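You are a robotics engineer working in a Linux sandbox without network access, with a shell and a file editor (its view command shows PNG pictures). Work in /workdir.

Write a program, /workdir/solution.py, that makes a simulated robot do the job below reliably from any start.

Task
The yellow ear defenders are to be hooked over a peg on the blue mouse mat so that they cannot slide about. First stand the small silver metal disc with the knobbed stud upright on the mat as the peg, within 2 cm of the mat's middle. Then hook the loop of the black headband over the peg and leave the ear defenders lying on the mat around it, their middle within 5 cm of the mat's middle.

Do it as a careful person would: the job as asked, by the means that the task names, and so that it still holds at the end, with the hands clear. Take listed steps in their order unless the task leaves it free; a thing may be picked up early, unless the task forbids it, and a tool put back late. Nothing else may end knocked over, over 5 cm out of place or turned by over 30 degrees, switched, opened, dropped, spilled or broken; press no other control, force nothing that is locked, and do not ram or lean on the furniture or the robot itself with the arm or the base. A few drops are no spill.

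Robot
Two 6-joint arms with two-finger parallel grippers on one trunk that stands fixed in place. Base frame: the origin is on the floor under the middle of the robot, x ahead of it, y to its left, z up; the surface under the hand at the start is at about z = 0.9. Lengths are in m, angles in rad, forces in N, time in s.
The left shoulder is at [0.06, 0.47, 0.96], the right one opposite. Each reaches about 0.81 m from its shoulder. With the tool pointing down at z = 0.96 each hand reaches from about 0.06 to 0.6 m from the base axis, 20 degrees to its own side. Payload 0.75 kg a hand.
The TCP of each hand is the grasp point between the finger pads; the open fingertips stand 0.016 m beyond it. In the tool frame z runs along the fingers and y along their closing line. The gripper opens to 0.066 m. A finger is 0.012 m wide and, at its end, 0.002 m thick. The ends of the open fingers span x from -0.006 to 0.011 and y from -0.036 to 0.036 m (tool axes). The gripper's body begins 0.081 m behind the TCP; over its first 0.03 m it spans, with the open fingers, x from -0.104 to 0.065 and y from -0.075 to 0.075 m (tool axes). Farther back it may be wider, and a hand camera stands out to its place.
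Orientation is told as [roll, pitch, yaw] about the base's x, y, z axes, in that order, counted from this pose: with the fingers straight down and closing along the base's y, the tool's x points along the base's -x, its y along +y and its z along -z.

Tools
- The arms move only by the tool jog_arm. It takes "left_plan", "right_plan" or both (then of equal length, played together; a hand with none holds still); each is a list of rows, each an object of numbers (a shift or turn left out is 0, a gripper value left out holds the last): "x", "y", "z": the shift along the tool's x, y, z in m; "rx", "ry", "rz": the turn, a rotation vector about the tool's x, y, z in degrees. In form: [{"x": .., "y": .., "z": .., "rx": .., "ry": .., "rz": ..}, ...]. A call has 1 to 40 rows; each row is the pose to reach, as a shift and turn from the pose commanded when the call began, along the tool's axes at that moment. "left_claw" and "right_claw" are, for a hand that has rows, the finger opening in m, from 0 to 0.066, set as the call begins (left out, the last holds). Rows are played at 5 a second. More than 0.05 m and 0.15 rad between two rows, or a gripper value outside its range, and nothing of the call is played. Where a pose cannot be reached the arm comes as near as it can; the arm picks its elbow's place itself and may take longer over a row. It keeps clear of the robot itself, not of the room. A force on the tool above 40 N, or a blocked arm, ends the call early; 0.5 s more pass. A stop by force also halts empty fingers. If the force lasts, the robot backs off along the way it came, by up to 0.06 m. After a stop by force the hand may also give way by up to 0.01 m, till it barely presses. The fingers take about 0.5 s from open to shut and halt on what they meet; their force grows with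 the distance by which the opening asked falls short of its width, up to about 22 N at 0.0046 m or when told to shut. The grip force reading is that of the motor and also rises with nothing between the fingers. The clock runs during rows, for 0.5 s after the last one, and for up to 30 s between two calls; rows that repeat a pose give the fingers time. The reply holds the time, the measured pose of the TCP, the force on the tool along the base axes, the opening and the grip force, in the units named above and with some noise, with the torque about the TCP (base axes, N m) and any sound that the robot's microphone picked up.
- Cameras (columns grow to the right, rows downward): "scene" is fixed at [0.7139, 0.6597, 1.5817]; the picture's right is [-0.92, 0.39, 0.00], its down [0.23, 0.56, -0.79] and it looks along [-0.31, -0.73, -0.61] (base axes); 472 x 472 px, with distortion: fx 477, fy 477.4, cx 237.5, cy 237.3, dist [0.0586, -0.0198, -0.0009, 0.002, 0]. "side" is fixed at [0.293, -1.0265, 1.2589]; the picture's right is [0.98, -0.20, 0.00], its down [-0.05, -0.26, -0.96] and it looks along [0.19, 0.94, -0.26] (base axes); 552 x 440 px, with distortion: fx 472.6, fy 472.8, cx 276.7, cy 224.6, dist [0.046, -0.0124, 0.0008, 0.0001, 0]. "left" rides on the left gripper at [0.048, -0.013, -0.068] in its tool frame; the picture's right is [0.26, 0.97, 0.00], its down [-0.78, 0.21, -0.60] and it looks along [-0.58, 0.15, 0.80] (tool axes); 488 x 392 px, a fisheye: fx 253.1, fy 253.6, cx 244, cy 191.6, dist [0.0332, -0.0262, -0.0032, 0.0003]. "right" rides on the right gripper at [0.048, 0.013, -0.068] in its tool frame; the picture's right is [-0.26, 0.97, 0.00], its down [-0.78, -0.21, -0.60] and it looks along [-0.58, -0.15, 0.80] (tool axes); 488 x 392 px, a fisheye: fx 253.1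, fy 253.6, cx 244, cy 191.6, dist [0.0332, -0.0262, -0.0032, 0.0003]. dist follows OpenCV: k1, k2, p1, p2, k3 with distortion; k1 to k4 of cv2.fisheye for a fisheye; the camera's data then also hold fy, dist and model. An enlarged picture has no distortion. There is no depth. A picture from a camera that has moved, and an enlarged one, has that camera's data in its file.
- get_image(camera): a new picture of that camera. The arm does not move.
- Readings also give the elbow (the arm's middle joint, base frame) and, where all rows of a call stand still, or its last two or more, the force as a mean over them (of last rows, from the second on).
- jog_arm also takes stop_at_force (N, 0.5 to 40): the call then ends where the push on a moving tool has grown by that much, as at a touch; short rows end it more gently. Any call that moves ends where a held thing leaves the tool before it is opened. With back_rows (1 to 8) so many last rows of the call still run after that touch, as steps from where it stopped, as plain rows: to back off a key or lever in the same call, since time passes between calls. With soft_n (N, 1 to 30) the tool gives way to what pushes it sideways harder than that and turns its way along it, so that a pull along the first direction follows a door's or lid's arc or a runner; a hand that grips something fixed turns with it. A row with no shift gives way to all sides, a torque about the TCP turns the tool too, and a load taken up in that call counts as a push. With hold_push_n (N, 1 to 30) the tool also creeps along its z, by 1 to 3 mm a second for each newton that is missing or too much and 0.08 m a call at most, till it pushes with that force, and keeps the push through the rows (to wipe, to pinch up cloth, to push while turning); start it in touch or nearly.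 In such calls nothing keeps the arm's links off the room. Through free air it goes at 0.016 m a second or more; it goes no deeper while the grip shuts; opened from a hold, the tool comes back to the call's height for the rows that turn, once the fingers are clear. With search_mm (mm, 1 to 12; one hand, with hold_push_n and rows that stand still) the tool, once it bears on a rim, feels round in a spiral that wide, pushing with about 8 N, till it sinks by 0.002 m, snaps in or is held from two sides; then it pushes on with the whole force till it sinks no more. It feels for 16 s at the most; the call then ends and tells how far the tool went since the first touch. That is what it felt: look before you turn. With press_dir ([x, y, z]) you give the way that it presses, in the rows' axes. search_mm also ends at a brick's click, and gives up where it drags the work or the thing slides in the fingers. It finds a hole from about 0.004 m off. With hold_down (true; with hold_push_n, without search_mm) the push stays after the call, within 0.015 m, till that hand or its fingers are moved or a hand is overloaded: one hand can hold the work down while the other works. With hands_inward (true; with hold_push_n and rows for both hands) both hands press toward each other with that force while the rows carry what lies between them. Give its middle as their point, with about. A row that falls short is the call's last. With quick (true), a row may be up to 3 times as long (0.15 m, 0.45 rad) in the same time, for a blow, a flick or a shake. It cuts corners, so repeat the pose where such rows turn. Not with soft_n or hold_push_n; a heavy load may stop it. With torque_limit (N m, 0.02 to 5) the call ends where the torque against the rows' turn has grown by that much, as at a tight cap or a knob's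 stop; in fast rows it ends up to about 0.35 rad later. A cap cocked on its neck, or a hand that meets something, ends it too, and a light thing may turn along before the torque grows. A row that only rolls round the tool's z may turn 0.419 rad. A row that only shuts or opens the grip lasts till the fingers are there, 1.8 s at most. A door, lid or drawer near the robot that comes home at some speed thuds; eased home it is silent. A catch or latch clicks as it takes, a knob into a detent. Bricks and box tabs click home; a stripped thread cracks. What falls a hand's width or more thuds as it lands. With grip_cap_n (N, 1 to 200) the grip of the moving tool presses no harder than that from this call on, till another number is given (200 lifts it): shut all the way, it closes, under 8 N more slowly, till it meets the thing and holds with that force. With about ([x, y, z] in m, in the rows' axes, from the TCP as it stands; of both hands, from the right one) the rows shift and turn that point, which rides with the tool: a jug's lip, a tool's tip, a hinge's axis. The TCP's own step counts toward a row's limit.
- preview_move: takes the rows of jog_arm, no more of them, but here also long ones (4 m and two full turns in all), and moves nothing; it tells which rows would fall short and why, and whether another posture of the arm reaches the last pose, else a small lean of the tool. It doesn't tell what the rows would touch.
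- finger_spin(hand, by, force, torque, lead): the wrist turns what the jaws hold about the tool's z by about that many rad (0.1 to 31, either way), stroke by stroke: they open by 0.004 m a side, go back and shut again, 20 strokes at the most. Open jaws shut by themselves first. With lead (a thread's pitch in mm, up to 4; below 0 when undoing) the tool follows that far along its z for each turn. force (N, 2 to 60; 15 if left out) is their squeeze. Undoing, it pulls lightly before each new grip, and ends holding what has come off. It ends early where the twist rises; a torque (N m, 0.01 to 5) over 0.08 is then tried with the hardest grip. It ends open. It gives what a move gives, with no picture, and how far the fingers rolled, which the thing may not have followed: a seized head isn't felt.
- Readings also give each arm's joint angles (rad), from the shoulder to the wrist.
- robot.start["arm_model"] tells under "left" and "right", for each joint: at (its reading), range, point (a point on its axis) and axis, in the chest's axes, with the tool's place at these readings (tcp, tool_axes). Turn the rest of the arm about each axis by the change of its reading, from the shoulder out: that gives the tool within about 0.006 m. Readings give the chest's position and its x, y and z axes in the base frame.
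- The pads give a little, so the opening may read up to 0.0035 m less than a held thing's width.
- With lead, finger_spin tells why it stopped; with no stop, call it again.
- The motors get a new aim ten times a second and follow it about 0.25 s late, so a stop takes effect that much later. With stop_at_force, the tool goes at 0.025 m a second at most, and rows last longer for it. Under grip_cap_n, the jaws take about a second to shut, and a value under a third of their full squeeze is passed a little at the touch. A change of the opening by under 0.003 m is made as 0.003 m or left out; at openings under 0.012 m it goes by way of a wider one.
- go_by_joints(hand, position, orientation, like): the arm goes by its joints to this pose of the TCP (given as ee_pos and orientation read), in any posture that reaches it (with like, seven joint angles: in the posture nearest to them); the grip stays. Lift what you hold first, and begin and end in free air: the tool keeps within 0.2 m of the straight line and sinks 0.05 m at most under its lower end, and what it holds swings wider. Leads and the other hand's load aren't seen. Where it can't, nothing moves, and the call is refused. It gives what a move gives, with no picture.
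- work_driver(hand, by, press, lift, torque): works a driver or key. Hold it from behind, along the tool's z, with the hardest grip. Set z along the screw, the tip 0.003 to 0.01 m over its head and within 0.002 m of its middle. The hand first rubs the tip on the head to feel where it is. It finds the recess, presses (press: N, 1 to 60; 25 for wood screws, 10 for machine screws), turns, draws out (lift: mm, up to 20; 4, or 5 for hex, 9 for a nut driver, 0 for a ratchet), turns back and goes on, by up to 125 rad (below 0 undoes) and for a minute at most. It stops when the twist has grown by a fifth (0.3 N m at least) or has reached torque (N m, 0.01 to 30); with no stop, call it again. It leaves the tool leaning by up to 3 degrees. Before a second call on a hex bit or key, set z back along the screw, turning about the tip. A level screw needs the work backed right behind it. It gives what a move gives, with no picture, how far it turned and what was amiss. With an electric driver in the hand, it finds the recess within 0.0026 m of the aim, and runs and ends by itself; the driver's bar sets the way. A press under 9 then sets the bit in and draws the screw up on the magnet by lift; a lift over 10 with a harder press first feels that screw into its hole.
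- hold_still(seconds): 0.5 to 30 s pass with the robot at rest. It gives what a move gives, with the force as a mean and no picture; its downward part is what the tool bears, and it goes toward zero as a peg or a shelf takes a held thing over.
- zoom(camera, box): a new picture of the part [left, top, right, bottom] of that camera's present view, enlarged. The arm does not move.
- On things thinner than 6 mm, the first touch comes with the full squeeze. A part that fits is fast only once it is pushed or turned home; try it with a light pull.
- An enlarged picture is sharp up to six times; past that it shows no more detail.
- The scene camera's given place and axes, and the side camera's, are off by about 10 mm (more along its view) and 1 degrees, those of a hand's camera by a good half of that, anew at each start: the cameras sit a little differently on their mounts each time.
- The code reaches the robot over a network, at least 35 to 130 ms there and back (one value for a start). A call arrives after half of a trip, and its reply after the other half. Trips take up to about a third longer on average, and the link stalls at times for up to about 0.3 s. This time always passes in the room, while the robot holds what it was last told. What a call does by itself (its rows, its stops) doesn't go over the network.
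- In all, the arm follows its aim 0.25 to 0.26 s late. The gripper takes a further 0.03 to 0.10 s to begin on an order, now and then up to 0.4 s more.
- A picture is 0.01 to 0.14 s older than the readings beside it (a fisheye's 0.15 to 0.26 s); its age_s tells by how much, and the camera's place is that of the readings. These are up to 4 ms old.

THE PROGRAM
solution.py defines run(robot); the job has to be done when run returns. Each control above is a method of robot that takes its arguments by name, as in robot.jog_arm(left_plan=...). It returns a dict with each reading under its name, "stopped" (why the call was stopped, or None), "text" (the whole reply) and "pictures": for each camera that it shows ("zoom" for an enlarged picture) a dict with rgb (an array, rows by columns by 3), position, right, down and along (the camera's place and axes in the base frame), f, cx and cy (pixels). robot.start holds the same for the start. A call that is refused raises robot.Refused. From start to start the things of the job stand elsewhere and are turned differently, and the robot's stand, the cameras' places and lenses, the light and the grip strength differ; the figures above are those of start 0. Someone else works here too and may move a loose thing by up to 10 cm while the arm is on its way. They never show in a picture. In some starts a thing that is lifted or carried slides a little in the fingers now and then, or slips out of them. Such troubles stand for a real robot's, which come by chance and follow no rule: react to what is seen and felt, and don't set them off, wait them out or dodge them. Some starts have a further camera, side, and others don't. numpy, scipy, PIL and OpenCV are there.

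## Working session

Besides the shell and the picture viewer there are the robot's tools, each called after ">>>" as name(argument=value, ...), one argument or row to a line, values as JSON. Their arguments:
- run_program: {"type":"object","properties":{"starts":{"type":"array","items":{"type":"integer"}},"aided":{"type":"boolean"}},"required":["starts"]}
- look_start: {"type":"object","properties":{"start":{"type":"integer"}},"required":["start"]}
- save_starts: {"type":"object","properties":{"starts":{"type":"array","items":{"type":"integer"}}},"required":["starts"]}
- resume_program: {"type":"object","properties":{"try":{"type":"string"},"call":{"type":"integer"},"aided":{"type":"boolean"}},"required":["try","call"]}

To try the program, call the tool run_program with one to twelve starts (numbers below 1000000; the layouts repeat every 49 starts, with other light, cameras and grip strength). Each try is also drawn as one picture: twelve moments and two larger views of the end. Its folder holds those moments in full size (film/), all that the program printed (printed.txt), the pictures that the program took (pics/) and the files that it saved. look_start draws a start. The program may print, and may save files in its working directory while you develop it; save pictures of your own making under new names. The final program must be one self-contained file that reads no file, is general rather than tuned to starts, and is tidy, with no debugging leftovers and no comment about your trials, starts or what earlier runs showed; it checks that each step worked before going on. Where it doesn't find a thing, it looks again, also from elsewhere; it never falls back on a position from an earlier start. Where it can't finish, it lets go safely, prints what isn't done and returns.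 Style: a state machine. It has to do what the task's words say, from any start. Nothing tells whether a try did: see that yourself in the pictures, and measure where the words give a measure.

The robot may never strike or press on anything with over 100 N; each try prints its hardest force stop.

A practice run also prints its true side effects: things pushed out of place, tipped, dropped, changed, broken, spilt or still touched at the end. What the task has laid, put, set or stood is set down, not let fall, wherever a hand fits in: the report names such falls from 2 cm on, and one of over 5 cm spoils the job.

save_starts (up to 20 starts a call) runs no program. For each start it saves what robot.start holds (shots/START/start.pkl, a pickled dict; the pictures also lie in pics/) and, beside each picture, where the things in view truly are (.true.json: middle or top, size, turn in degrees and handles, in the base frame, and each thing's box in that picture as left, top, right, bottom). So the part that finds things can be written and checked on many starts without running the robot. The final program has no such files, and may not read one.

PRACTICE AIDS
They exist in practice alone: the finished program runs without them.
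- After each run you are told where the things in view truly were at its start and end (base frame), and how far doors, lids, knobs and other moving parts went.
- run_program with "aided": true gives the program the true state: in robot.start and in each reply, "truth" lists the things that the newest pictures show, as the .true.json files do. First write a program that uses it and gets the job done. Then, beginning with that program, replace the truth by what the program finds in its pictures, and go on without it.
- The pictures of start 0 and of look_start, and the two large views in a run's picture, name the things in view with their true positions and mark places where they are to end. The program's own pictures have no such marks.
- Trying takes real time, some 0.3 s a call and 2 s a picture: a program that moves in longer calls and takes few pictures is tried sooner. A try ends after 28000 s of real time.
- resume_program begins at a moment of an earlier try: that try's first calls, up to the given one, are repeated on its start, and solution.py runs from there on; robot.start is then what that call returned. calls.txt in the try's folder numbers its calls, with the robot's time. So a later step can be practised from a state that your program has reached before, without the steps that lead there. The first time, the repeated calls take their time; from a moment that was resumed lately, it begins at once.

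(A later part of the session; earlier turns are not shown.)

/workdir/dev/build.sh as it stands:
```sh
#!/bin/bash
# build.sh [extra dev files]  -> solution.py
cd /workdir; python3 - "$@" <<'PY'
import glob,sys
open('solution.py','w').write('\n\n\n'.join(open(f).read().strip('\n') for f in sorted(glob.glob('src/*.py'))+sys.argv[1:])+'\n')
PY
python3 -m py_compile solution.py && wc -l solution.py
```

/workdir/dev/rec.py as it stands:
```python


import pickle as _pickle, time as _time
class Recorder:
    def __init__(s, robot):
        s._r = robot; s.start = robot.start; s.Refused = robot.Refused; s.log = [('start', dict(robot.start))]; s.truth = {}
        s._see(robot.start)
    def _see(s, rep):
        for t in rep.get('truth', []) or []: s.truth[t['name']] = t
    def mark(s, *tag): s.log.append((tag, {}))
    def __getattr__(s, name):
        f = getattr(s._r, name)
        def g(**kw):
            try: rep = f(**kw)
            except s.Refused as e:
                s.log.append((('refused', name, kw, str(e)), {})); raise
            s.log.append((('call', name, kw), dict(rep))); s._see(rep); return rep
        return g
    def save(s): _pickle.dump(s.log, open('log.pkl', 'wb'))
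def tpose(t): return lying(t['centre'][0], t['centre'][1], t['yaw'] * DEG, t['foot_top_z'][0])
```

```bash
cd /workdir && cat src/60_plans.py src/70_scene.py
```

```text
# ---------------------------------------------------------------- grips

# A way to hold a thing: the grips (tool poses in the thing's frame) and their costs, the opening before the grip,
# the range of widths in it, the height of the carry, and the thing's feet and outside.
Load = namedtuple("Load", "name grips costs opening widths lift feet outside")
FLIPS = (0.0, np.pi)


def pinch(place, yaw, lean, twist=0.0, flip=0.0):
    """A grip from above with the fingertips just off the ground: they close along the y axis turned by yaw."""
    tool = (shift(*place) @ turn("z", yaw) @ turn("x", -twist) @ turn("y", np.pi + lean) @ turn("z", flip)
            @ shift(-0.0025, 0, -0.006))
    tips = apply(tool, box((-0.0023, 0.0073), (-0.013, 0.013), (0.0183,)))
    return shift(z=0.0045 - tips[:, 2].min()) @ tool


def usable(choices, opening, keep_off=None):
    """The grips, and their costs, at which the hand is clear of the ground and of what it is to keep off."""
    grips, costs = (np.array(column) for column in zip(*choices))
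    hand = hand_points(opening)
    points = apply(grips, hand)
    clear = (points[..., 2] > np.where(hand[:, 2] < -0.04, 0.014, -0.001)).all(-1)
    if keep_off is not None:
        clear &= keep_off(points).min(-1) > 0.007
    return grips[clear], costs[clear], opening


def peg_load():
    """Grips across the peg's disc."""
    yaws, leans = np.arange(0, 360, 15) * DEG, np.array([-44, -36, -27, -15, 0, 15, 27, 36, 44]) * DEG
    choices = [(pinch((0, 0), yaw, lean), (lean / 0.6) ** 2 + 0.4 * (lean > 0)) for yaw in yaws for lean in leans]
    rim = circle(PEG_RADIUS, 0.0, 8)
    return Load("peg", *usable(choices, WIDE_OPEN), (0.042, 0.056), 0.022, rim, rim * 1.3)


def band_load():
    """Grips on the headband, at angles from its crown. Its wall leans outward there; a twist is told beyond that."""
    angles, leans = np.arange(-80, 81, 20) * DEG, np.array([-44, -34, -23, -12, 0, 12, 23, 34, 44]) * DEG
    choices = []
    for angle, lean, twist, flip in itertools.product(angles, leans, (0, 12 * DEG), FLIPS):
        place = (0.985 * BAND_RADIUS * np.sin(angle), LOOP_Y + BAND_RADIUS * np.cos(angle))
        choices.append((pinch(place, -angle, lean, (10 * DEG + twist) * np.cos(angle), flip),
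                        (lean / 0.6) ** 2 + (angle / 1.1) ** 2 + (twist / 0.3 - 0.5) ** 2))
    feet = np.array([[-0.045, -0.055, 0], [0.045, -0.055, 0], [0, 0.09, 0]])
    cup = [[x, y, 0.02] for x, y in ((0.02, 0.0), (0.045, -0.004), (0.062, 0.0), (0.063, -0.045), (0.05, -0.085),
                                     (0.02, -0.096))]
    loop = np.vstack([circle(BAND_RADIUS + 0.004, 0.0, 12)[:4], np.zeros(3)]) + [0, LOOP_Y, 0.02 + PEG_HEIGHT]
    half = np.vstack([cup, loop])
    outside = np.vstack([half, half * [-1, 1, 1]])
    return Load("ears", *usable(choices, 0.032, off_cups), (0.004, 0.02), 0.03, feet, outside)


def cup_load(load):
    """Grips on one ear cup, with a finger between the cushions."""
    choices = [(shift(side * 0.039, -0.045, 0.041) @ turn("z", np.pi / 2) @ turn("y", np.pi - lean) @ turn("z", flip)
                @ shift(-0.0025, 0, -0.031), (lean / 0.9) ** 2)
               for side, lean, flip in itertools.product((-1, 1), np.array([0, 15, 30, 42, 54, 66]) * DEG, FLIPS)]
    return Load("ears", *usable(choices, 0.062), (0.038, 0.056), 0.018, load.feet, load.outside)


def dragging_load(load, depth=0.017):
    """Slanting holds over the headband's upper edge. They reach farthest, but are not fit for lifting."""
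    angles, leans = np.arange(-100, 101, 10) * DEG, np.arange(-54, 55, 6) * DEG
    choices = []
    for angle, lean, twist, flip in itertools.product(angles, leans, np.array([0, 15, 28, 38, 46]) * DEG, FLIPS):
        edge = BAND_FRAME @ turn("z", -angle) @ shift(0, BAND_RADIUS, BAND_HALF_WIDTH)
        grip = (edge @ turn("x", -twist) @ shift(y=depth * np.tan(twist) / 2) @ turn("y", np.pi + lean)
                @ turn("z", flip) @ shift(-0.0025, 0, depth / np.sqrt(np.cos(lean)) - 0.0183))
        choices.append((grip, (lean / 1.2) ** 2 + (twist / 1.2) ** 2 + (angle / 3) ** 2))
    return Load("ears", *usable(choices, 0.04, off_cups), (0.003, 0.036), 0.0, load.feet, load.outside)


LOADS = {"peg": peg_load(), "ears": band_load()}
# These serve only to bring the ear defenders to where the usual grips reach.
BY_CUP, DRAGGED = cup_load(LOADS["ears"]), dragging_load(LOADS["ears"])


# ---------------------------------------------------------------- planning a carry

STAND_OFF = 0.075
# Other equipment stands at the back of the bench and to the right of the mat.
FARTHEST, PAST_THE_MAT = 0.81, 0.16
# Where in the loop the peg is to end: between the cups and the crown, told from the ear defenders' middle.
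PEG_IN_LOOP = 0.03
RELAY_COST = 2.0
DRAG, ASIDE = 0.11, 0.2
CROSSING_PITCH = 13 * DEG
# The path holds the thing's poses as if on the ground; a carry that is not final ends on the bench.
Carry = namedtuple("Carry", "arm load grip path final")


def aloft(load, poses, others):
    """How a thing is carried above poses on the ground: low, but near the peg with the headband tipped up."""
    raised = shift(z=load.lift) @ poses
    if "peg" not in others or not load.lift:
        return raised
    return band_raised(raised, CROSSING_PITCH * ramp(-off_loop(poses, others["peg"]), -0.15, -0.1))


def taking_hold(poses, grips):
    """The tool's poses at grips. It comes to a thing that is propped up as it would to one that lies level."""
    tools = turn("z", yaw_of(poses)) @ grips
    tools[..., :3, 3] = (poses @ grips)[..., :3, 3]
    return tools


def goal_place(name, things):
    return shift(*spot(things["mat" if name == "peg" else "peg"]), BENCH + MAT_THICKNESS)


def goals_for(name, things):
    """The poses in which a thing may end, each with a cost."""
    mat, poses = things["mat"], goal_place(name, things) @ turn("z", np.arange(0, 360, 15) * DEG)
    if name == "peg":
        return poses, np.zeros(len(poses))
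    poses = poses @ shift(y=-PEG_IN_LOOP)
    overhang = mat_overhang(mat, apply(poses, LOADS[name].outside)).max(-1)
    return poses, 15 * overhang.clip(0) + (80 * (gap(poses, mat) - 0.034).clip(0)) ** 2


def stands_free(load, poses, others, margin):
    """Whether the thing, set down in these poses, would be clear of the others."""
    return clearance(apply(poses, load.outside) * [1, 1, 0] + [0, 0, BENCH + 0.01], others) > margin


def relays_for(load, things, near_edge):
    """Free poses on the bench at which a thing can be set down to be gripped anew, each with a cost."""
    x, y, yaw = (part.ravel() for part in np.meshgrid(np.arange(0.36, 0.66, 0.045), np.arange(-0.15, 0.3, 0.05),
                                                      np.arange(0, 360, 30) * DEG))
    poses = lying(x, y, yaw)
    feet = apply(poses, load.feet)
    free = (feet[..., 0].min(-1) > near_edge + 0.01) & (y > things["mat"][1, 3])
    free &= stands_free(load, poses, without(things, load.name), 0.03)
    poses[:, 2, 3] = floor_under(things, feet).mean(-1)
    return poses[free], RELAY_COST + 0.8 * (mat_overhang(things["mat"], feet[free]).min(-1) < 0.015)


def room_for(points, others):
    return np.minimum(clearance(points, others), FARTHEST - points[..., 0].max(-1))


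def leeway(load, joints):
    """The slack of the joints. To drag a thing, the arm may stretch a little farther than to carry it."""
    return slack(joints + np.eye(6)[2] * (0.0 if load.lift else 0.07))


def stance_costs(arm, load, poses, others):
    """For each pose of the thing and each grip, how awkward it is to take it up or set it down so.

    Stances like those of a carry that has gone wrong cost more, so that it is not repeated as it was.
    """
    tools = taking_hold(poses[:, None], load.grips)
    costs = np.full(tools.shape[:2], np.inf)
    near = np.linalg.norm(tools[..., :3, 3] - HAND_LENGTH * tools[..., :3, 2] - SHOULDERS[arm.side], axis=-1) < 0.63
    level = lying(*spot(poses).T, yaw_of(poses), poses[:, 2, 3].clip(max=BENCH + MAT_THICKNESS))
    lifted = shift(z=load.lift / 4) @ aloft(load, level, others)[:, None] @ load.grips
    stages = np.array([tools[near], tools[near] @ shift(z=-STAND_OFF), lifted[near]])
    joints = arm.joints(stages)
    spare = leeway(load, joints).min(0)
    strain = 1.8 * ramp(-joints[..., 2].min(0), -1.05, -0.54) ** 2 + 0.5 * ramp(-spare, -0.15, 0.0)
    strain += 0.15 * np.abs(joints[0, :, 3]) + 0.05 * np.abs(joints[0, :, 5])
    able = (spare > 0) & (np.ptp(joints, axis=0).max(-1) < 1.0)
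    room = room_for(arm.outside(stages[:2, able], load.opening), others).min(0)
    strain[able] += np.where(room > 0.003, 0.5 * ramp(-room, -0.02, 0.0), np.inf)
    costs[near] = np.where(able, strain, np.inf)
    for tool in arm.shunned:
        costs += 0.6 * (np.abs((tools - tool) @ np.diag([0.1, 0.1, 0.1, 1.0])).max((-2, -1)) < 0.03)
    return costs + load.costs / 2


def find_path(arm, load, grip, start, end, others):
    """The best way with one bend that is in reach and clear, and what it costs beyond a straight one."""
    ring = circle(0.09, 0.0, 8)[:, :2]
    middle = (spot(start) + spot(end)) / 2
    bends = np.vstack([middle, middle + ring, middle + 1.8 * ring, spot(start) + ring, spot(end) + ring])
    bends, turned = np.repeat(bends, 3, axis=0), np.tile([0.5, 0.1, 0.9], len(bends))
    length = np.linalg.norm(bends - spot(start), axis=1) + np.linalg.norm(spot(end) - bends, axis=1)
    corners = np.stack(np.broadcast_arrays(np.r_[spot(start), 0.0], np.c_[bends, turned], np.r_[spot(end), 1.0]))
    x, y, share = np.concatenate([np.linspace(*corners[:2], 12, endpoint=False), np.linspace(*corners[1:], 13)]).T
    floor = np.clip(start[2, 3], end[2, 3], BENCH + MAT_THICKNESS)
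    poses = lying(x, y, yaw_of(start) + share * wrap(yaw_of(end) - yaw_of(start)), floor)
    tools = aloft(load, poses, others) @ grip
    joints = arm.joints(tools)
    able = (leeway(load, joints).min(1) > -0.02) & (np.abs(np.diff(joints, axis=1)).max((1, 2)) < 0.7)
    if not able.any():
        return None, np.inf
    poses = poses[able]
    swept = apply(poses, load.outside)
    room = room_for(np.concatenate([swept, arm.outside(tools[able], load.widths[1])], -2), others)
    room = np.minimum(room, swept[..., 1].min(-1) - others["mat"][1, 3] + PAST_THE_MAT)
    leaving, arriving = room[:, :1] + 0.25 * gap(poses, start), room[:, -1:] + 0.25 * gap(poses, end)
    lack = (np.minimum(leaving, arriving).clip(max=0.025) - room).max(1)
    clear = (lack < 0.012) & (room > leaving.clip(max=0.0) - 0.003).all(1)
    costs = (length[able] - gap(start, end) + 0.04 * np.abs(turned[able] - 0.5) + 30 * lack.clip(0)
             + 2 * ramp(-joints[able, :, 2].min(1), -0.82, -0.58) ** 2 + np.where(clear, 0.0, np.inf))
    return np.concatenate([poses[costs.argmin()], end[None]]), costs.min()


def bend(path, start):
    """The path stretched so that it begins at a slightly different place."""
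    error = np.r_[spot(start) - spot(path[0]), wrap(yaw_of(start) - yaw_of(path[0]))]
    x, y, yaw = np.linspace(error, np.zeros(3), len(path)).T
    return shift(x, y) @ path @ turn("z", yaw)


def way_costs(pose, poses):
    return gap(pose, poses) + 0.25 * wrap(yaw_of(pose) - yaw_of(poses)) ** 2


def cheapest_carry(arms, load, start, stops, totals, others):
    """The cheapest carry that has a path, with its stop and its cost. totals holds a cost per arm, stop and grip."""
    totals = totals + way_costs(start, stops)[:, None]
    order = np.argsort(totals, axis=2)[..., :5]
    totals = np.take_along_axis(totals, order, 2)
    best = None, None, np.inf
    for index in np.argsort(totals, axis=None)[:120]:
        which, stop, _ = place = np.unravel_index(index, totals.shape)
        if totals[place] + 0.2 >= best[2]:
            break
        grip = load.grips[order[place]]
        path, cost = find_path(arms[which], load, grip, start, stops[stop], others)
        if totals[place] + cost < best[2]:
            best = Carry(arms[which], load, grip, path, False), stop, totals[place] + cost
    return best


def plan_drag(arms, start, others):
    """A short pull that brings the ear defenders nearer to an arm; or None."""
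    for arm in sorted(arms, key=lambda arm: np.linalg.norm(spot(start) - SHOULDERS[arm.side][:2])):
        bearing = np.arctan2(*(SHOULDERS[arm.side][:2] - spot(start))[::-1]) + np.arange(-45, 46, 15) * DEG
        stops = shift(DRAG * np.cos(bearing), DRAG * np.sin(bearing)) @ start
        stops = stops[stands_free(DRAGGED, stops, others, 0.02)]
        stances = stance_costs(arm, DRAGGED, np.concatenate([start[None], stops]), others)
        carry = cheapest_carry([arm], DRAGGED, start, stops, (stances[0] + stances[1:])[None], others)[0]
        if carry is not None:
            return carry
    return None


def plan_carry(arms, name, things, near_edge, aside=False):
    """The first carry of the cheapest chain of carries that takes a thing to its goal, or aside; or None.

    The cost of going on from each relay is first estimated from the stances alone. A relay is taken
    only when a clear path onward from it has been found.
    """
    usual, others, start = LOADS[name], without(things, name), things[name]
    goals, goal_costs = goals_for(name, things)
    relays, relay_costs = relays_for(usual, things, near_edge)
    if aside:
        goals = relays[(gap(relays, things["mat"]) > ASIDE) & (gap(relays, things["peg"]) > ASIDE)]
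        goal_costs = np.zeros(len(goals))
    stops, own_costs = np.concatenate([goals, relays]), np.r_[goal_costs, relay_costs]

    def stances_for(load, poses):
        return np.array([stance_costs(arm, load, poses, others) for arm in arms])

    stances = stances_for(usual, stops)
    proven = np.arange(len(stops)) < len(goals)
    costs = np.where(proven, own_costs, np.inf)
    for _ in range(2):
        ends = np.isfinite(costs)
        landing = stances[:, ends] + costs[ends, None]
        onward = [(stances[:, k] + (landing + way_costs(stop, stops[ends])[:, None]).min(1, initial=np.inf)).min()
                  for k, stop in enumerate(stops)]
        costs = own_costs + np.where(proven, 0.0, np.add(onward, 0.3))

    for load in (usual, BY_CUP) if name == "ears" else (usual,):
        taking = stances_for(load, start[None])
        best = np.unique(np.argsort(taking[:, 0])[:, :60])
        load = load._replace(grips=load.grips[best], costs=load.costs[best])
        both_ends = taking[..., best] + stances_for(load, stops)
        for tried in range(8):
            ends = np.where(proven | (tried < 7), costs, np.inf)
            carry, stop, _ = cheapest_carry(arms, load, start, stops, both_ends + ends[:, None], others)
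            if carry is None:
                break
            if proven[stop]:
                return carry._replace(final=stop < len(goals) and not aside)
            totals = stances[:, [stop]] + stances + np.where(costs < costs[stop], costs, np.inf)[:, None]
            costs[stop] = own_costs[stop] + cheapest_carry(arms, usual, stops[stop], stops, totals, others)[2]
            proven[stop] = True
        if not aside:
            costs[:len(goals)] = np.inf
    return plan_drag(arms, start, others) if name == "ears" else None


# ---------------------------------------------------------------- what lies where

# For each thing: its title and shape, what may hide it, the least score, number and share of edges
# for a sighting, and its further test.
Kind = namedtuple("Kind", "title shape hidden_by score count shown backing")
KINDS = {"mat": Kind("the mat", MAT, ("ears", "peg"), 0.55, 40, 0.15, lambda view, mat: 1.0),
         "ears": Kind("the ear defenders", EARS, (), 0.55, 50, 0.25, ears_backing),
         "beaker": Kind("the beaker", BEAKER, ("ears",), 0.62, 35, 0.5, beaker_backing),
         "peg": Kind("the peg", PEG, ("ears", "beaker"), 0.55, 24, 0.5, peg_backing)}
# The share of missing edges that a decisive backing makes up for.
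CREDIT = 0.2
REACHES = (14, 10, 7, 5, 4, 3, 3)
PROPPED_PITCHES = np.array([7, 12, 17, 22]) * DEG
Sighting = namedtuple("Sighting", "pose correction score backing merit")


def titles(*names):
    return " and ".join(KINDS[name].title for name in names)


def doubts(name, place, yaw, tilt, heading, height):
    """The covariance for fit_lying. Round things keep their yaw; the beaker's mouth gives its own distance."""
    yaw = yaw if name in ("mat", "ears") else 1e-5
    height = 0.015 if name == "beaker" else height
    return np.diag([place, place, yaw, tilt, tilt, heading, height]) ** 2


def masked(view, name, things):
    """The view with the things blanked that may stand in front of the named one."""
    view = copy.copy(view)
    view.hidden = view.hidden.copy()
    for other in things.keys() & KINDS[name].hidden_by:
        view.hide(KINDS[other].shape, things[other], 2)
    return view


def at_peg(ears, things):
    """Whether the ear defenders are so near the peg that they may be propped up on it."""
    return "peg" in things and off_loop(ears, things["peg"]) < 0.1


def guesses_for(view, name, things, area):
    """Poses from which to fit a thing."""
    if name == "mat":
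        return guess_mat(view)
    if name == "ears":
        poses = guess_ears(view)
        believed = [lying(*spot(things[name]), yaw_of(things[name]))] if name in things else []
        return poses + [band_raised(pose, pitch) for pose in poses + believed if at_peg(pose, things)
                        for pitch in PROPPED_PITCHES]
    places = guess_round(view, KINDS[name].shape, area, lambda at: floor_under(things, at), 14)
    return [place @ turn("z", yaw_of(things.get(name, place))) for place in places]


def sightings(view, name, guesses, pivot, doubt, reaches=REACHES):
    """The fits from these guesses that pass for the thing, the best first."""
    kind, found = KINDS[name], []
    for guess in guesses:
        pose, correction, fit = fit_lying(view, kind.shape, guess, pivot, doubt, reaches)
        if fit.score + CREDIT < kind.score or fit.count < kind.count:
            continue
        pictured = inverse(correction) @ pose
        shown = fit.count / len(outline(view, kind.shape, pictured, masked=False).points)
        backing = kind.backing(view, pictured)
        score, shown = np.add([fit.score, shown], CREDIT * (backing >= DECISIVE))
        if score >= kind.score and shown > kind.shown and backing > 0:
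            found.append(Sighting(pose, correction, score, backing, backing * score * fit.count ** 0.15))
    return sorted(found, key=lambda one: -one.merit)


def search_for(view, name, things, area, pivot, doubt, reaches=REACHES):
    """The sightings anywhere in an area. With no belief behind them, the picture has to bear them out."""
    seen = sightings(view, name, guesses_for(view, name, things, area), pivot, doubt, reaches)
    return [one for one in seen if one.backing >= 1]


def survey_view(view, tilt_doubt):
    """Searches a whole picture. The mat and the ear defenders also level the camera."""
    found, poses = {}, {}
    for name in KINDS:
        large = name in ("mat", "ears")
        clear = masked(view, name, poses)
        doubt = (doubts(name, 0.03, 0.2, 0.005 if view.levelled else tilt_doubt, 0.002, 0.01) if large
                 else doubts(name, 0.01, 0.0, 0.002, 0.001, 0.003))
        seen = search_for(clear, name, poses, WORK_AREA, view.pose[:3, 3], doubt, REACHES if large else (4, 3, 2, 2))
        if seen:
            found[name], poses[name] = seen[:3 if name == "peg" else 1], seen[0].pose
            if large:
                view.level(seen[0].correction)
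    return found


def most_agreed(seen):
    """The pose that the sightings from several pictures back best."""
    poses = np.array([one.pose for one in seen])
    weights = np.array([(one.score - 0.5) ** 2 for one in seen])
    return poses[np.argmax((gap(poses[:, None], poses) < 0.06) @ weights + 0.1 * weights)]


def viewing(arm, target, distance, roll=0.0):
    """A pose in reach from which the hand's camera has a target above the fingertips, as steeply as may be; or None."""
    for lean in np.arange(0, 66, 5) * DEG:
        pose = pointing(arm.side, target, lean, roll) @ shift(x=0.32 * distance - 0.026, z=-distance)
        if slack(arm.joints(pose)) > 0.08:
            return pose
    return None


class Scene:
    """The poses of the things, kept up to date from pictures."""

    def __init__(self):
        self.things = {}

    def sight(self, arm, view, name, search=True):
        """Finds a thing in a hand's picture, where it is believed to be or else around there.

        The first thing that is found in a picture also shows the hand's errors, unless it may itself be tilted.
        """
        clear, pivot = masked(view, name, self.things), arm.tool_in(view)[:3, 3]
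        camera = (0.006, 0.0005, 0.002) if view.levelled else (arm.tilt_doubt, 0.005, 0.004)
        may_tilt = name == "ears" and at_peg(self.things[name], self.things)
        if may_tilt:
            pivot, camera = self.things[name][:3, 3], (0.08, 0.0005, 0.005)
        seen = sightings(clear, name, [self.things[name]], pivot, doubts(name, 0.012, 0.06, *camera))
        if search and not (seen and seen[0].score > 0.75):
            area = np.add.outer(spot(self.things[name]), [-0.14, 0.14])
            seen += search_for(clear, name, self.things, area, pivot, doubts(name, 0.02, 0.2, *camera))
        if seen:
            best = max(seen, key=lambda one: one.merit)
            self.things[name] = inverse(best.correction) @ best.pose if may_tilt else best.pose
            if not (may_tilt or view.levelled):
                arm.correct(best.correction)
                view.level(best.correction)
        return bool(seen)

    def sight_held(self, arm, view, name, grip):
        """Finds how a thing hangs in the fingers; its weight may have turned it about them."""
        tool = arm.tool_in(view)
        rigid = tool @ inverse(grip)
        axis = np.cross([0, 0, 1], rigid[:3, 3] - tool[:3, 3])
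        axis /= np.linalg.norm(axis) + 1e-9
        doubt, seen = doubts(name, 0.005, 0.08, 0.1, 0.001, 0.005), []
        for slide, swing, droop in itertools.product((0.0, 0.012), (0, -12, 12, -24, 24), (0, 9, -7, 18)):
            guess = shift(z=-slide) @ turned_about(tool[:3, 3], (droop * axis + swing * tool[:3, 1]) * DEG) @ rigid
            seen += sightings(view, name, [guess], tool[:3, 3], doubt, (20,) + REACHES)
            seen.sort(key=lambda one: -one.merit)
            if seen and seen[0].score > 0.75:
                break
        self.things[name] = inverse(seen[0].correction) @ seen[0].pose if seen else rigid
        return bool(seen)
```

```bash
cd /workdir && cat src/80_job.py
```

```text
# ---------------------------------------------------------------- the job

# Places for a hand, as overlooking() takes them: out of the way, and for searching the bench.
PARKED = (0.1, 0.3, 0.22, 0.26)
OVERVIEWS = [(0.3, 0.35, 0.3, 0.33), (-0.15, 0.34, 0.28, 0.26), (0.6, 0.41, 0.3, 0.45), (0.8, 0.3, 0.22, 0.05),
             (0.1, 0.42, 0.3, 0.45), (0.3, 0.25, 0.22, 0.0)]
# For a close look: the fingertips' distance from the thing, and the hand's roll.
VIEWPOINTS = [(0.2, 0.0), (0.26, 0.5), (0.16, -0.7)]
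NEEDED = {"mat", "ears", "peg"}
# What counts as a thing having been moved, and how far from the mat's middle each thing is accepted.
MOVED = 0.025
PEG_WHEN_SET, PEG_AT_END, EARS_AT_END = 0.011, 0.017, 0.044
TILT_AT_END = 6.5 * DEG
MOST_SETBACKS, MOST_CARRIES, MOST_RETURNS = 14, 16, 3
STEPS = {"peg": "stand the peg in the middle of the mat", "ears": "hook the ear defenders over the peg"}


class Job:
    """The state machine. Each state is a method that acts, checks the outcome and gives the next state."""

    def __init__(self, robot):
        self.robot = robot
        readings = dict(robot.start)
        self.arms = [Arm(robot, readings, side) for side in SHOULDERS]
        self.scene = Scene()
        self.things = self.scene.things
        self.first_pictures = dict(robot.start["pictures"])
        self.near_edge = None
        self.false_pegs = []
        self.away = set()
        self.looked = set()
        self.undone = list(STEPS)
        self.name = self.carry = self.active = None
        self.holding = self.beaker_checked = False
        self.sag = 0.0
        self.setbacks = self.carries = self.returns = 0

    def run(self):
        state = self.survey
        while state is not None:
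            try:
                state = state()
            except (Setback, self.robot.Refused) as trouble:
                print(f"{state.__name__}: {str(trouble)[:120]}")
                self.setbacks += 1
                state = self.recover if self.holding or self.setbacks < MOST_SETBACKS + 4 else None
        for name in self.undone:
            print("not done:", STEPS[name])
        if not self.undone:
            print("done: the ear defenders lie on the mat, hooked over the peg")

    # ------------------------------------------------------------ helpers

    def park(self, arm):
        if arm not in self.away:
            arm.travel(overlooking(arm.side, *PARKED), self.things)
            self.away.add(arm)

    def use(self, arm):
        """Clears the way for one arm."""
        for other in self.arms:
            if other is not arm:
                self.park(other)
        self.active = arm
        self.away.discard(arm)

    def withdraw(self):
        """Draws a hand that is low over the bench straight back along its fingers."""
        arm = self.active
        if arm is not None and arm.pose[2, 3] < BENCH + 0.075:
            arm.follow(straight(arm.pose, arm.pose @ shift(z=-STAND_OFF), 0.012))

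    def fixed_views(self):
        """The fixed cameras' pictures, with the arms masked."""
        cameras = [name for name in self.robot.start["pictures"] if name not in SHOULDERS]
        views = [View(self.first_pictures.pop(name, None) or self.robot.get_image(camera=name)["pictures"][name])
                 for name in cameras]
        for view in views:
            for arm in self.arms:
                view.hide(arm.shape(), shift())
        return views

    def look_at(self, names, arms):
        """Looks from one place after another till one picture shows all the named things. Gives that picture."""
        missing = names[:1]
        for (distance, roll), arm in itertools.product(VIEWPOINTS, arms):
            for _ in range(3):
                target = self.things[names[0]]
                viewpoint = viewing(arm, target[:3, 3] + [0, 0, 0.02], distance, roll)
                if viewpoint is None:
                    break
                self.use(arm)
                arm.travel(viewpoint, self.things)
                view = arm.take_view()
                missing = [name for name in names if not self.scene.sight(arm, view, name)]
                if gap(target, self.things[names[0]]) < 0.05:
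                    break
            if not missing:
                return view
        if "peg" in missing:
            self.false_pegs.append(self.things["peg"])
        for name in missing:
            del self.things[name]
        raise Setback(f"did not see {titles(*missing)} where expected")

    def arms_near(self, name):
        """The arms that can look at a thing, the nearer one first."""
        distances = {arm: np.linalg.norm(spot(self.things[name]) - SHOULDERS[arm.side][:2]) for arm in self.arms}
        farthest = max(0.75, min(distances.values()))
        return [arm for arm in sorted(self.arms, key=distances.get) if distances[arm] <= farthest]

    def check_beaker(self, arm):
        """Looks closely at the beaker, so that the arm can keep clear of it."""
        viewpoint = viewing(arm, self.things["beaker"][:3, 3] + [0, 0, BEAKER_HEIGHT], 0.17)
        if viewpoint is not None:
            arm.travel(viewpoint, self.things)
            view = arm.take_view()
            view.level(shift())
            self.beaker_checked = self.scene.sight(arm, view, "beaker")

    def carried_tool(self, poses):
        carry = self.carry
        return shift(z=self.sag) @ aloft(carry.load, poses, without(self.things, self.name)) @ carry.grip

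    def gripping(self):
        least, most = self.carry.load.widths
        return least < self.carry.arm.opening < most

    def check_hold(self):
        """Makes sure of the hold, and allows for how the thing now sits in the fingers. Gives the picture."""
        arm, load, grip = self.carry[:3]
        if not self.gripping():
            raise Setback(f"lost hold of {titles(self.name)}")
        view = arm.take_view()
        self.scene.sight_held(arm, view, self.name, grip)
        hanging = grip @ inverse(arm.tool_in(view)) @ self.things[self.name]
        level = turned_about(grip[:3, 3], tipped(hanging)) @ hanging
        self.sag = np.clip((apply(level, load.feet) - apply(hanging, load.feet))[:, 2].max() - 0.006, 0.0, 0.03)
        self.carry = self.carry._replace(grip=inverse(level) @ grip)
        return view

    def aim(self, view):
        """Gives the shift by which the picture shows the goal to be off its believed place.

        The peg is partly hidden by now, so it is placed by the mat's edges unless it has clearly moved.
        """
        arm, things = self.carry.arm, self.things
        before, mat = goal_place(self.name, things), things["mat"]
        self.scene.sight(arm, view, "mat")
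        if self.name == "ears":
            things["peg"] = peg = shift(*spot(things["mat"]) - spot(mat)) @ things["peg"]
            seen = self.scene.sight(arm, view, "peg", search=False)
            if not seen and colour_share(masked(view, "peg", things), BLUE, PEG_FACE, peg, least=40) > 0.5:
                raise Setback("the peg is gone from the middle of the mat")
            if gap(peg, things["peg"]) < 0.01:
                things["peg"] = peg
        if gap(before, goal_place(self.name, things)) > MOVED:
            raise Setback("found the goal in another place")
        return goal_place(self.name, things) @ inverse(before)

    # ------------------------------------------------------------ states

    def survey(self):
        """Searches whole pictures, from more and more places, till each thing is found."""
        seen = {name: [] for name in KINDS}
        for overview in OVERVIEWS:
            findings = [survey_view(view, 0.02) for view in self.fixed_views()]
            for arm in self.arms:
                arm.travel(overlooking(arm.side, *overview), self.things)
                self.away.discard(arm)
                findings.append(survey_view(arm.take_view(), arm.tilt_doubt))
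            for found in findings:
                for name, ones in found.items():
                    seen[name] += [one for one in ones if name != "peg" or one.backing >= DECISIVE
                                   or all(gap(one.pose, pose) > 0.04 for pose in self.false_pegs)]
            if all(ones or name in self.things for name, ones in seen.items()):
                break
        self.things.update({name: most_agreed(ones) for name, ones in seen.items() if ones and name not in self.things})
        if not NEEDED <= self.things.keys():
            self.false_pegs.clear()
            raise Setback(f"did not find {titles(*NEEDED - self.things.keys())}")
        if self.near_edge is None:
            self.near_edge = min(apply(self.things[name], points)[:, 0].min() for name, points in (
                ("mat", MAT[0].points), ("peg", LOADS["peg"].feet), ("ears", LOADS["ears"].feet)))
        return self.inspect

    def inspect(self):
        """Looks at the mat, and tells from what lies on it which step is due."""
        things = self.things
        names = ["mat"] + [name for name in ("ears", "peg") if gap(things[name], things["mat"]) < 0.12]
        self.look_at(names, self.arms_near("mat"))
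        hooked = off_loop(things["ears"], things["peg"]) < BAND_RADIUS - PEG_RADIUS - 0.004
        laid = gap(things["ears"], things["mat"]) < EARS_AT_END and np.linalg.norm(tipped(things["ears"])) < TILT_AT_END
        if gap(things["peg"], things["mat"]) > (PEG_AT_END if hooked else PEG_WHEN_SET):
            self.undone = ["peg", "ears"]
        else:
            self.undone = [] if hooked and laid else ["ears"]
        if not self.undone:
            return self.finish
        self.name, self.carry = self.undone[0], None
        self.looked.clear()
        return self.locate

    def locate(self):
        """Looks closely at the thing to be carried, and at what stands next to it."""
        arms = [self.carry.arm] if self.carry else self.arms_near(self.name)
        view = self.look_at([self.name], arms)
        if self.name == "peg" and gap(self.things["ears"], self.things["peg"]) < 0.3:
            self.scene.sight(self.active, view, "ears")
        if "beaker" in self.things and not self.beaker_checked and self.active is self.arms_near("beaker")[0]:
            self.check_beaker(self.active)
        self.looked.add(self.active)
        return self.plan

    def plan(self):
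        """Picks the arm, the grip and the way. Where the ear defenders block the peg, they are put aside."""
        if self.carries >= MOST_CARRIES or self.setbacks >= MOST_SETBACKS:
            return self.finish
        things, self.returns = self.things, 0
        self.carry = plan_carry(self.arms, self.name, things, self.near_edge, aside=self.name != self.undone[0])
        if self.carry is not None:
            return self.approach if self.carry.arm in self.looked else self.locate
        if self.name == "peg" and min(gap(things["ears"], things[name]) for name in ("peg", "mat")) < ASIDE:
            self.name = "ears"
            self.looked.clear()
            return self.locate
        raise Setback(f"found no way to carry {titles(self.name)}")

    def approach(self):
        """Brings the open fingers around the thing, looking again at each stage."""
        arm, load, grip, path, _ = self.carry
        self.use(arm)
        arm.travel(taking_hold(self.things[self.name], grip) @ shift(z=-STAND_OFF), self.things, load.opening)
        for back in (0.03, 0.0, 0.0):
            if not self.scene.sight(arm, arm.take_view(), self.name, search=back > 0) and back > 0:
                raise Setback(f"lost sight of {titles(self.name)}")
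            thing = self.things[self.name]
            if gap(thing, path[0]) > MOVED or abs(wrap(yaw_of(thing) - yaw_of(path[0]))) > 0.2:
                raise Setback(f"found {titles(self.name)} in another place")
            if np.linalg.norm((thing @ grip - arm.pose)[:3, 3]) > 0.003:
                arm.move(taking_hold(thing, grip) @ shift(z=-back), step=0.012)
        self.carry = self.carry._replace(path=bend(path, self.things[self.name]))
        return self.grasp

    def grasp(self):
        """Shuts the fingers: firmly to lift, lightly to drag."""
        arm, load = self.carry[:2]
        self.carries += 1
        self.holding, self.sag = True, 0.0
        arm.set_opening(0.0, **({"rows": 4, "grip_cap_n": 200} if load.lift else {"rows": 9, "grip_cap_n": 4}))
        if not self.gripping():
            raise Setback(f"the fingers missed {titles(self.name)}")
        return self.lift if load.lift else self.drag

    def drag(self):
        """Pulls the ear defenders nearer over the bench; where they come to lie is looked at afterward."""
        arm, _, grip, path, _ = self.carry
        raised = shift(z=max(0.0, (self.things[self.name] @ grip - path[0] @ grip)[2, 3]))
        arm.follow(raised @ path[1::2] @ grip, touching=True)
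        return self.let_go

    def lift(self):
        """Raises the thing just off the ground, so that it would not fall far."""
        self.carry.arm.move(self.carried_tool(self.carry.path[0]), step=0.008, within=0.005)
        self.check_hold()
        return self.convey

    def convey(self):
        """Carries the thing along its path, stopping to look before the headband crosses the peg and at the end."""
        arm, load, _, path, final = self.carry
        free = stands_free(load, path, without(self.things, self.name), 0.02)
        stops = [len(path) - 1]
        if final and free.any() and not free[-1]:
            stops.insert(0, np.flatnonzero(free)[-1])
        first = 0
        for stop in stops:
            tools = self.carried_tool(path[first:stop + 1])
            arm.follow(np.concatenate([straight(arm.pose, tools[0]), tools[1:]]))
            view = self.check_hold()
            if final:
                path[stop:] = self.aim(view) @ path[stop:]
            first = stop
        return self.set_down

    def set_down(self):
        """Lowers the thing till it bears on the ground."""
        arm, load, grip, path, _ = self.carry
        arm.move(self.carried_tool(path[-1]), step=0.01)
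        arm.move(shift(z=0.008 + self.sag) @ path[-1] @ grip, step=0.008)
        arm.follow(straight(arm.pose, shift(z=-0.002) @ path[-1] @ grip, 0.005), touching=True)
        if arm.pose[2, 3] - (path[-1] @ grip)[2, 3] > 0.012:
            raise Setback(f"could not set {titles(self.name)} down")
        return self.let_go

    def let_go(self):
        """Opens the fingers and draws them straight back."""
        arm, load, grip, _, final = self.carry
        pose = arm.pose @ inverse(grip)
        floor = floor_under(self.things, apply(pose, load.feet)).mean()
        self.things[self.name] = lying(*spot(pose), yaw_of(pose), floor)
        self.holding = False
        arm.set_opening(load.opening, rows=4 if load.lift else 7)
        self.withdraw()
        self.carry = None
        self.looked.clear()
        return self.inspect if final or self.returns or self.name != self.undone[0] else self.locate

    def recover(self):
        """After a setback: takes a held thing back to a free place, clears the hand and looks anew."""
        if self.carry is not None and not self.returns:
            self.carry.arm.shunned.extend(self.carry.path[[0, -1]] @ self.carry.grip)
        if self.holding:
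            arm, load, grip, path, _ = self.carry
            self.returns += 1
            if not load.lift or self.returns > MOST_RETURNS:
                return self.let_go
            arm.call("hold_still", seconds=0.5)
            if not self.gripping():
                return self.let_go
            here = np.argmin(gap(path @ grip, arm.pose))
            free = stands_free(load, path[:here + 1], without(self.things, self.name), 0.015)
            back = np.flatnonzero(np.r_[True, free[1:]])[-1] if self.returns < MOST_RETURNS else here
            self.carry = self.carry._replace(path=path[back:here + 1][::-1].copy(), final=False)
            return self.convey if back < here else self.set_down
        self.withdraw()
        if self.setbacks >= MOST_SETBACKS:
            return self.finish
        return self.inspect if NEEDED <= self.things.keys() else self.survey

    def finish(self):
        """Takes both hands clear."""
        for arm in self.arms:
            self.park(arm)
        return None


def run(robot):
    Job(robot).run()
```

```bash
cd /workdir && dev/build.sh dev/rec.py dev/log.py && diff -r src dev/src_023 && echo same && ls runs | tail -5
```

```text
1684 solution.py
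same
025_start123
025_start124
025_start125
025_start126
025_start127
```

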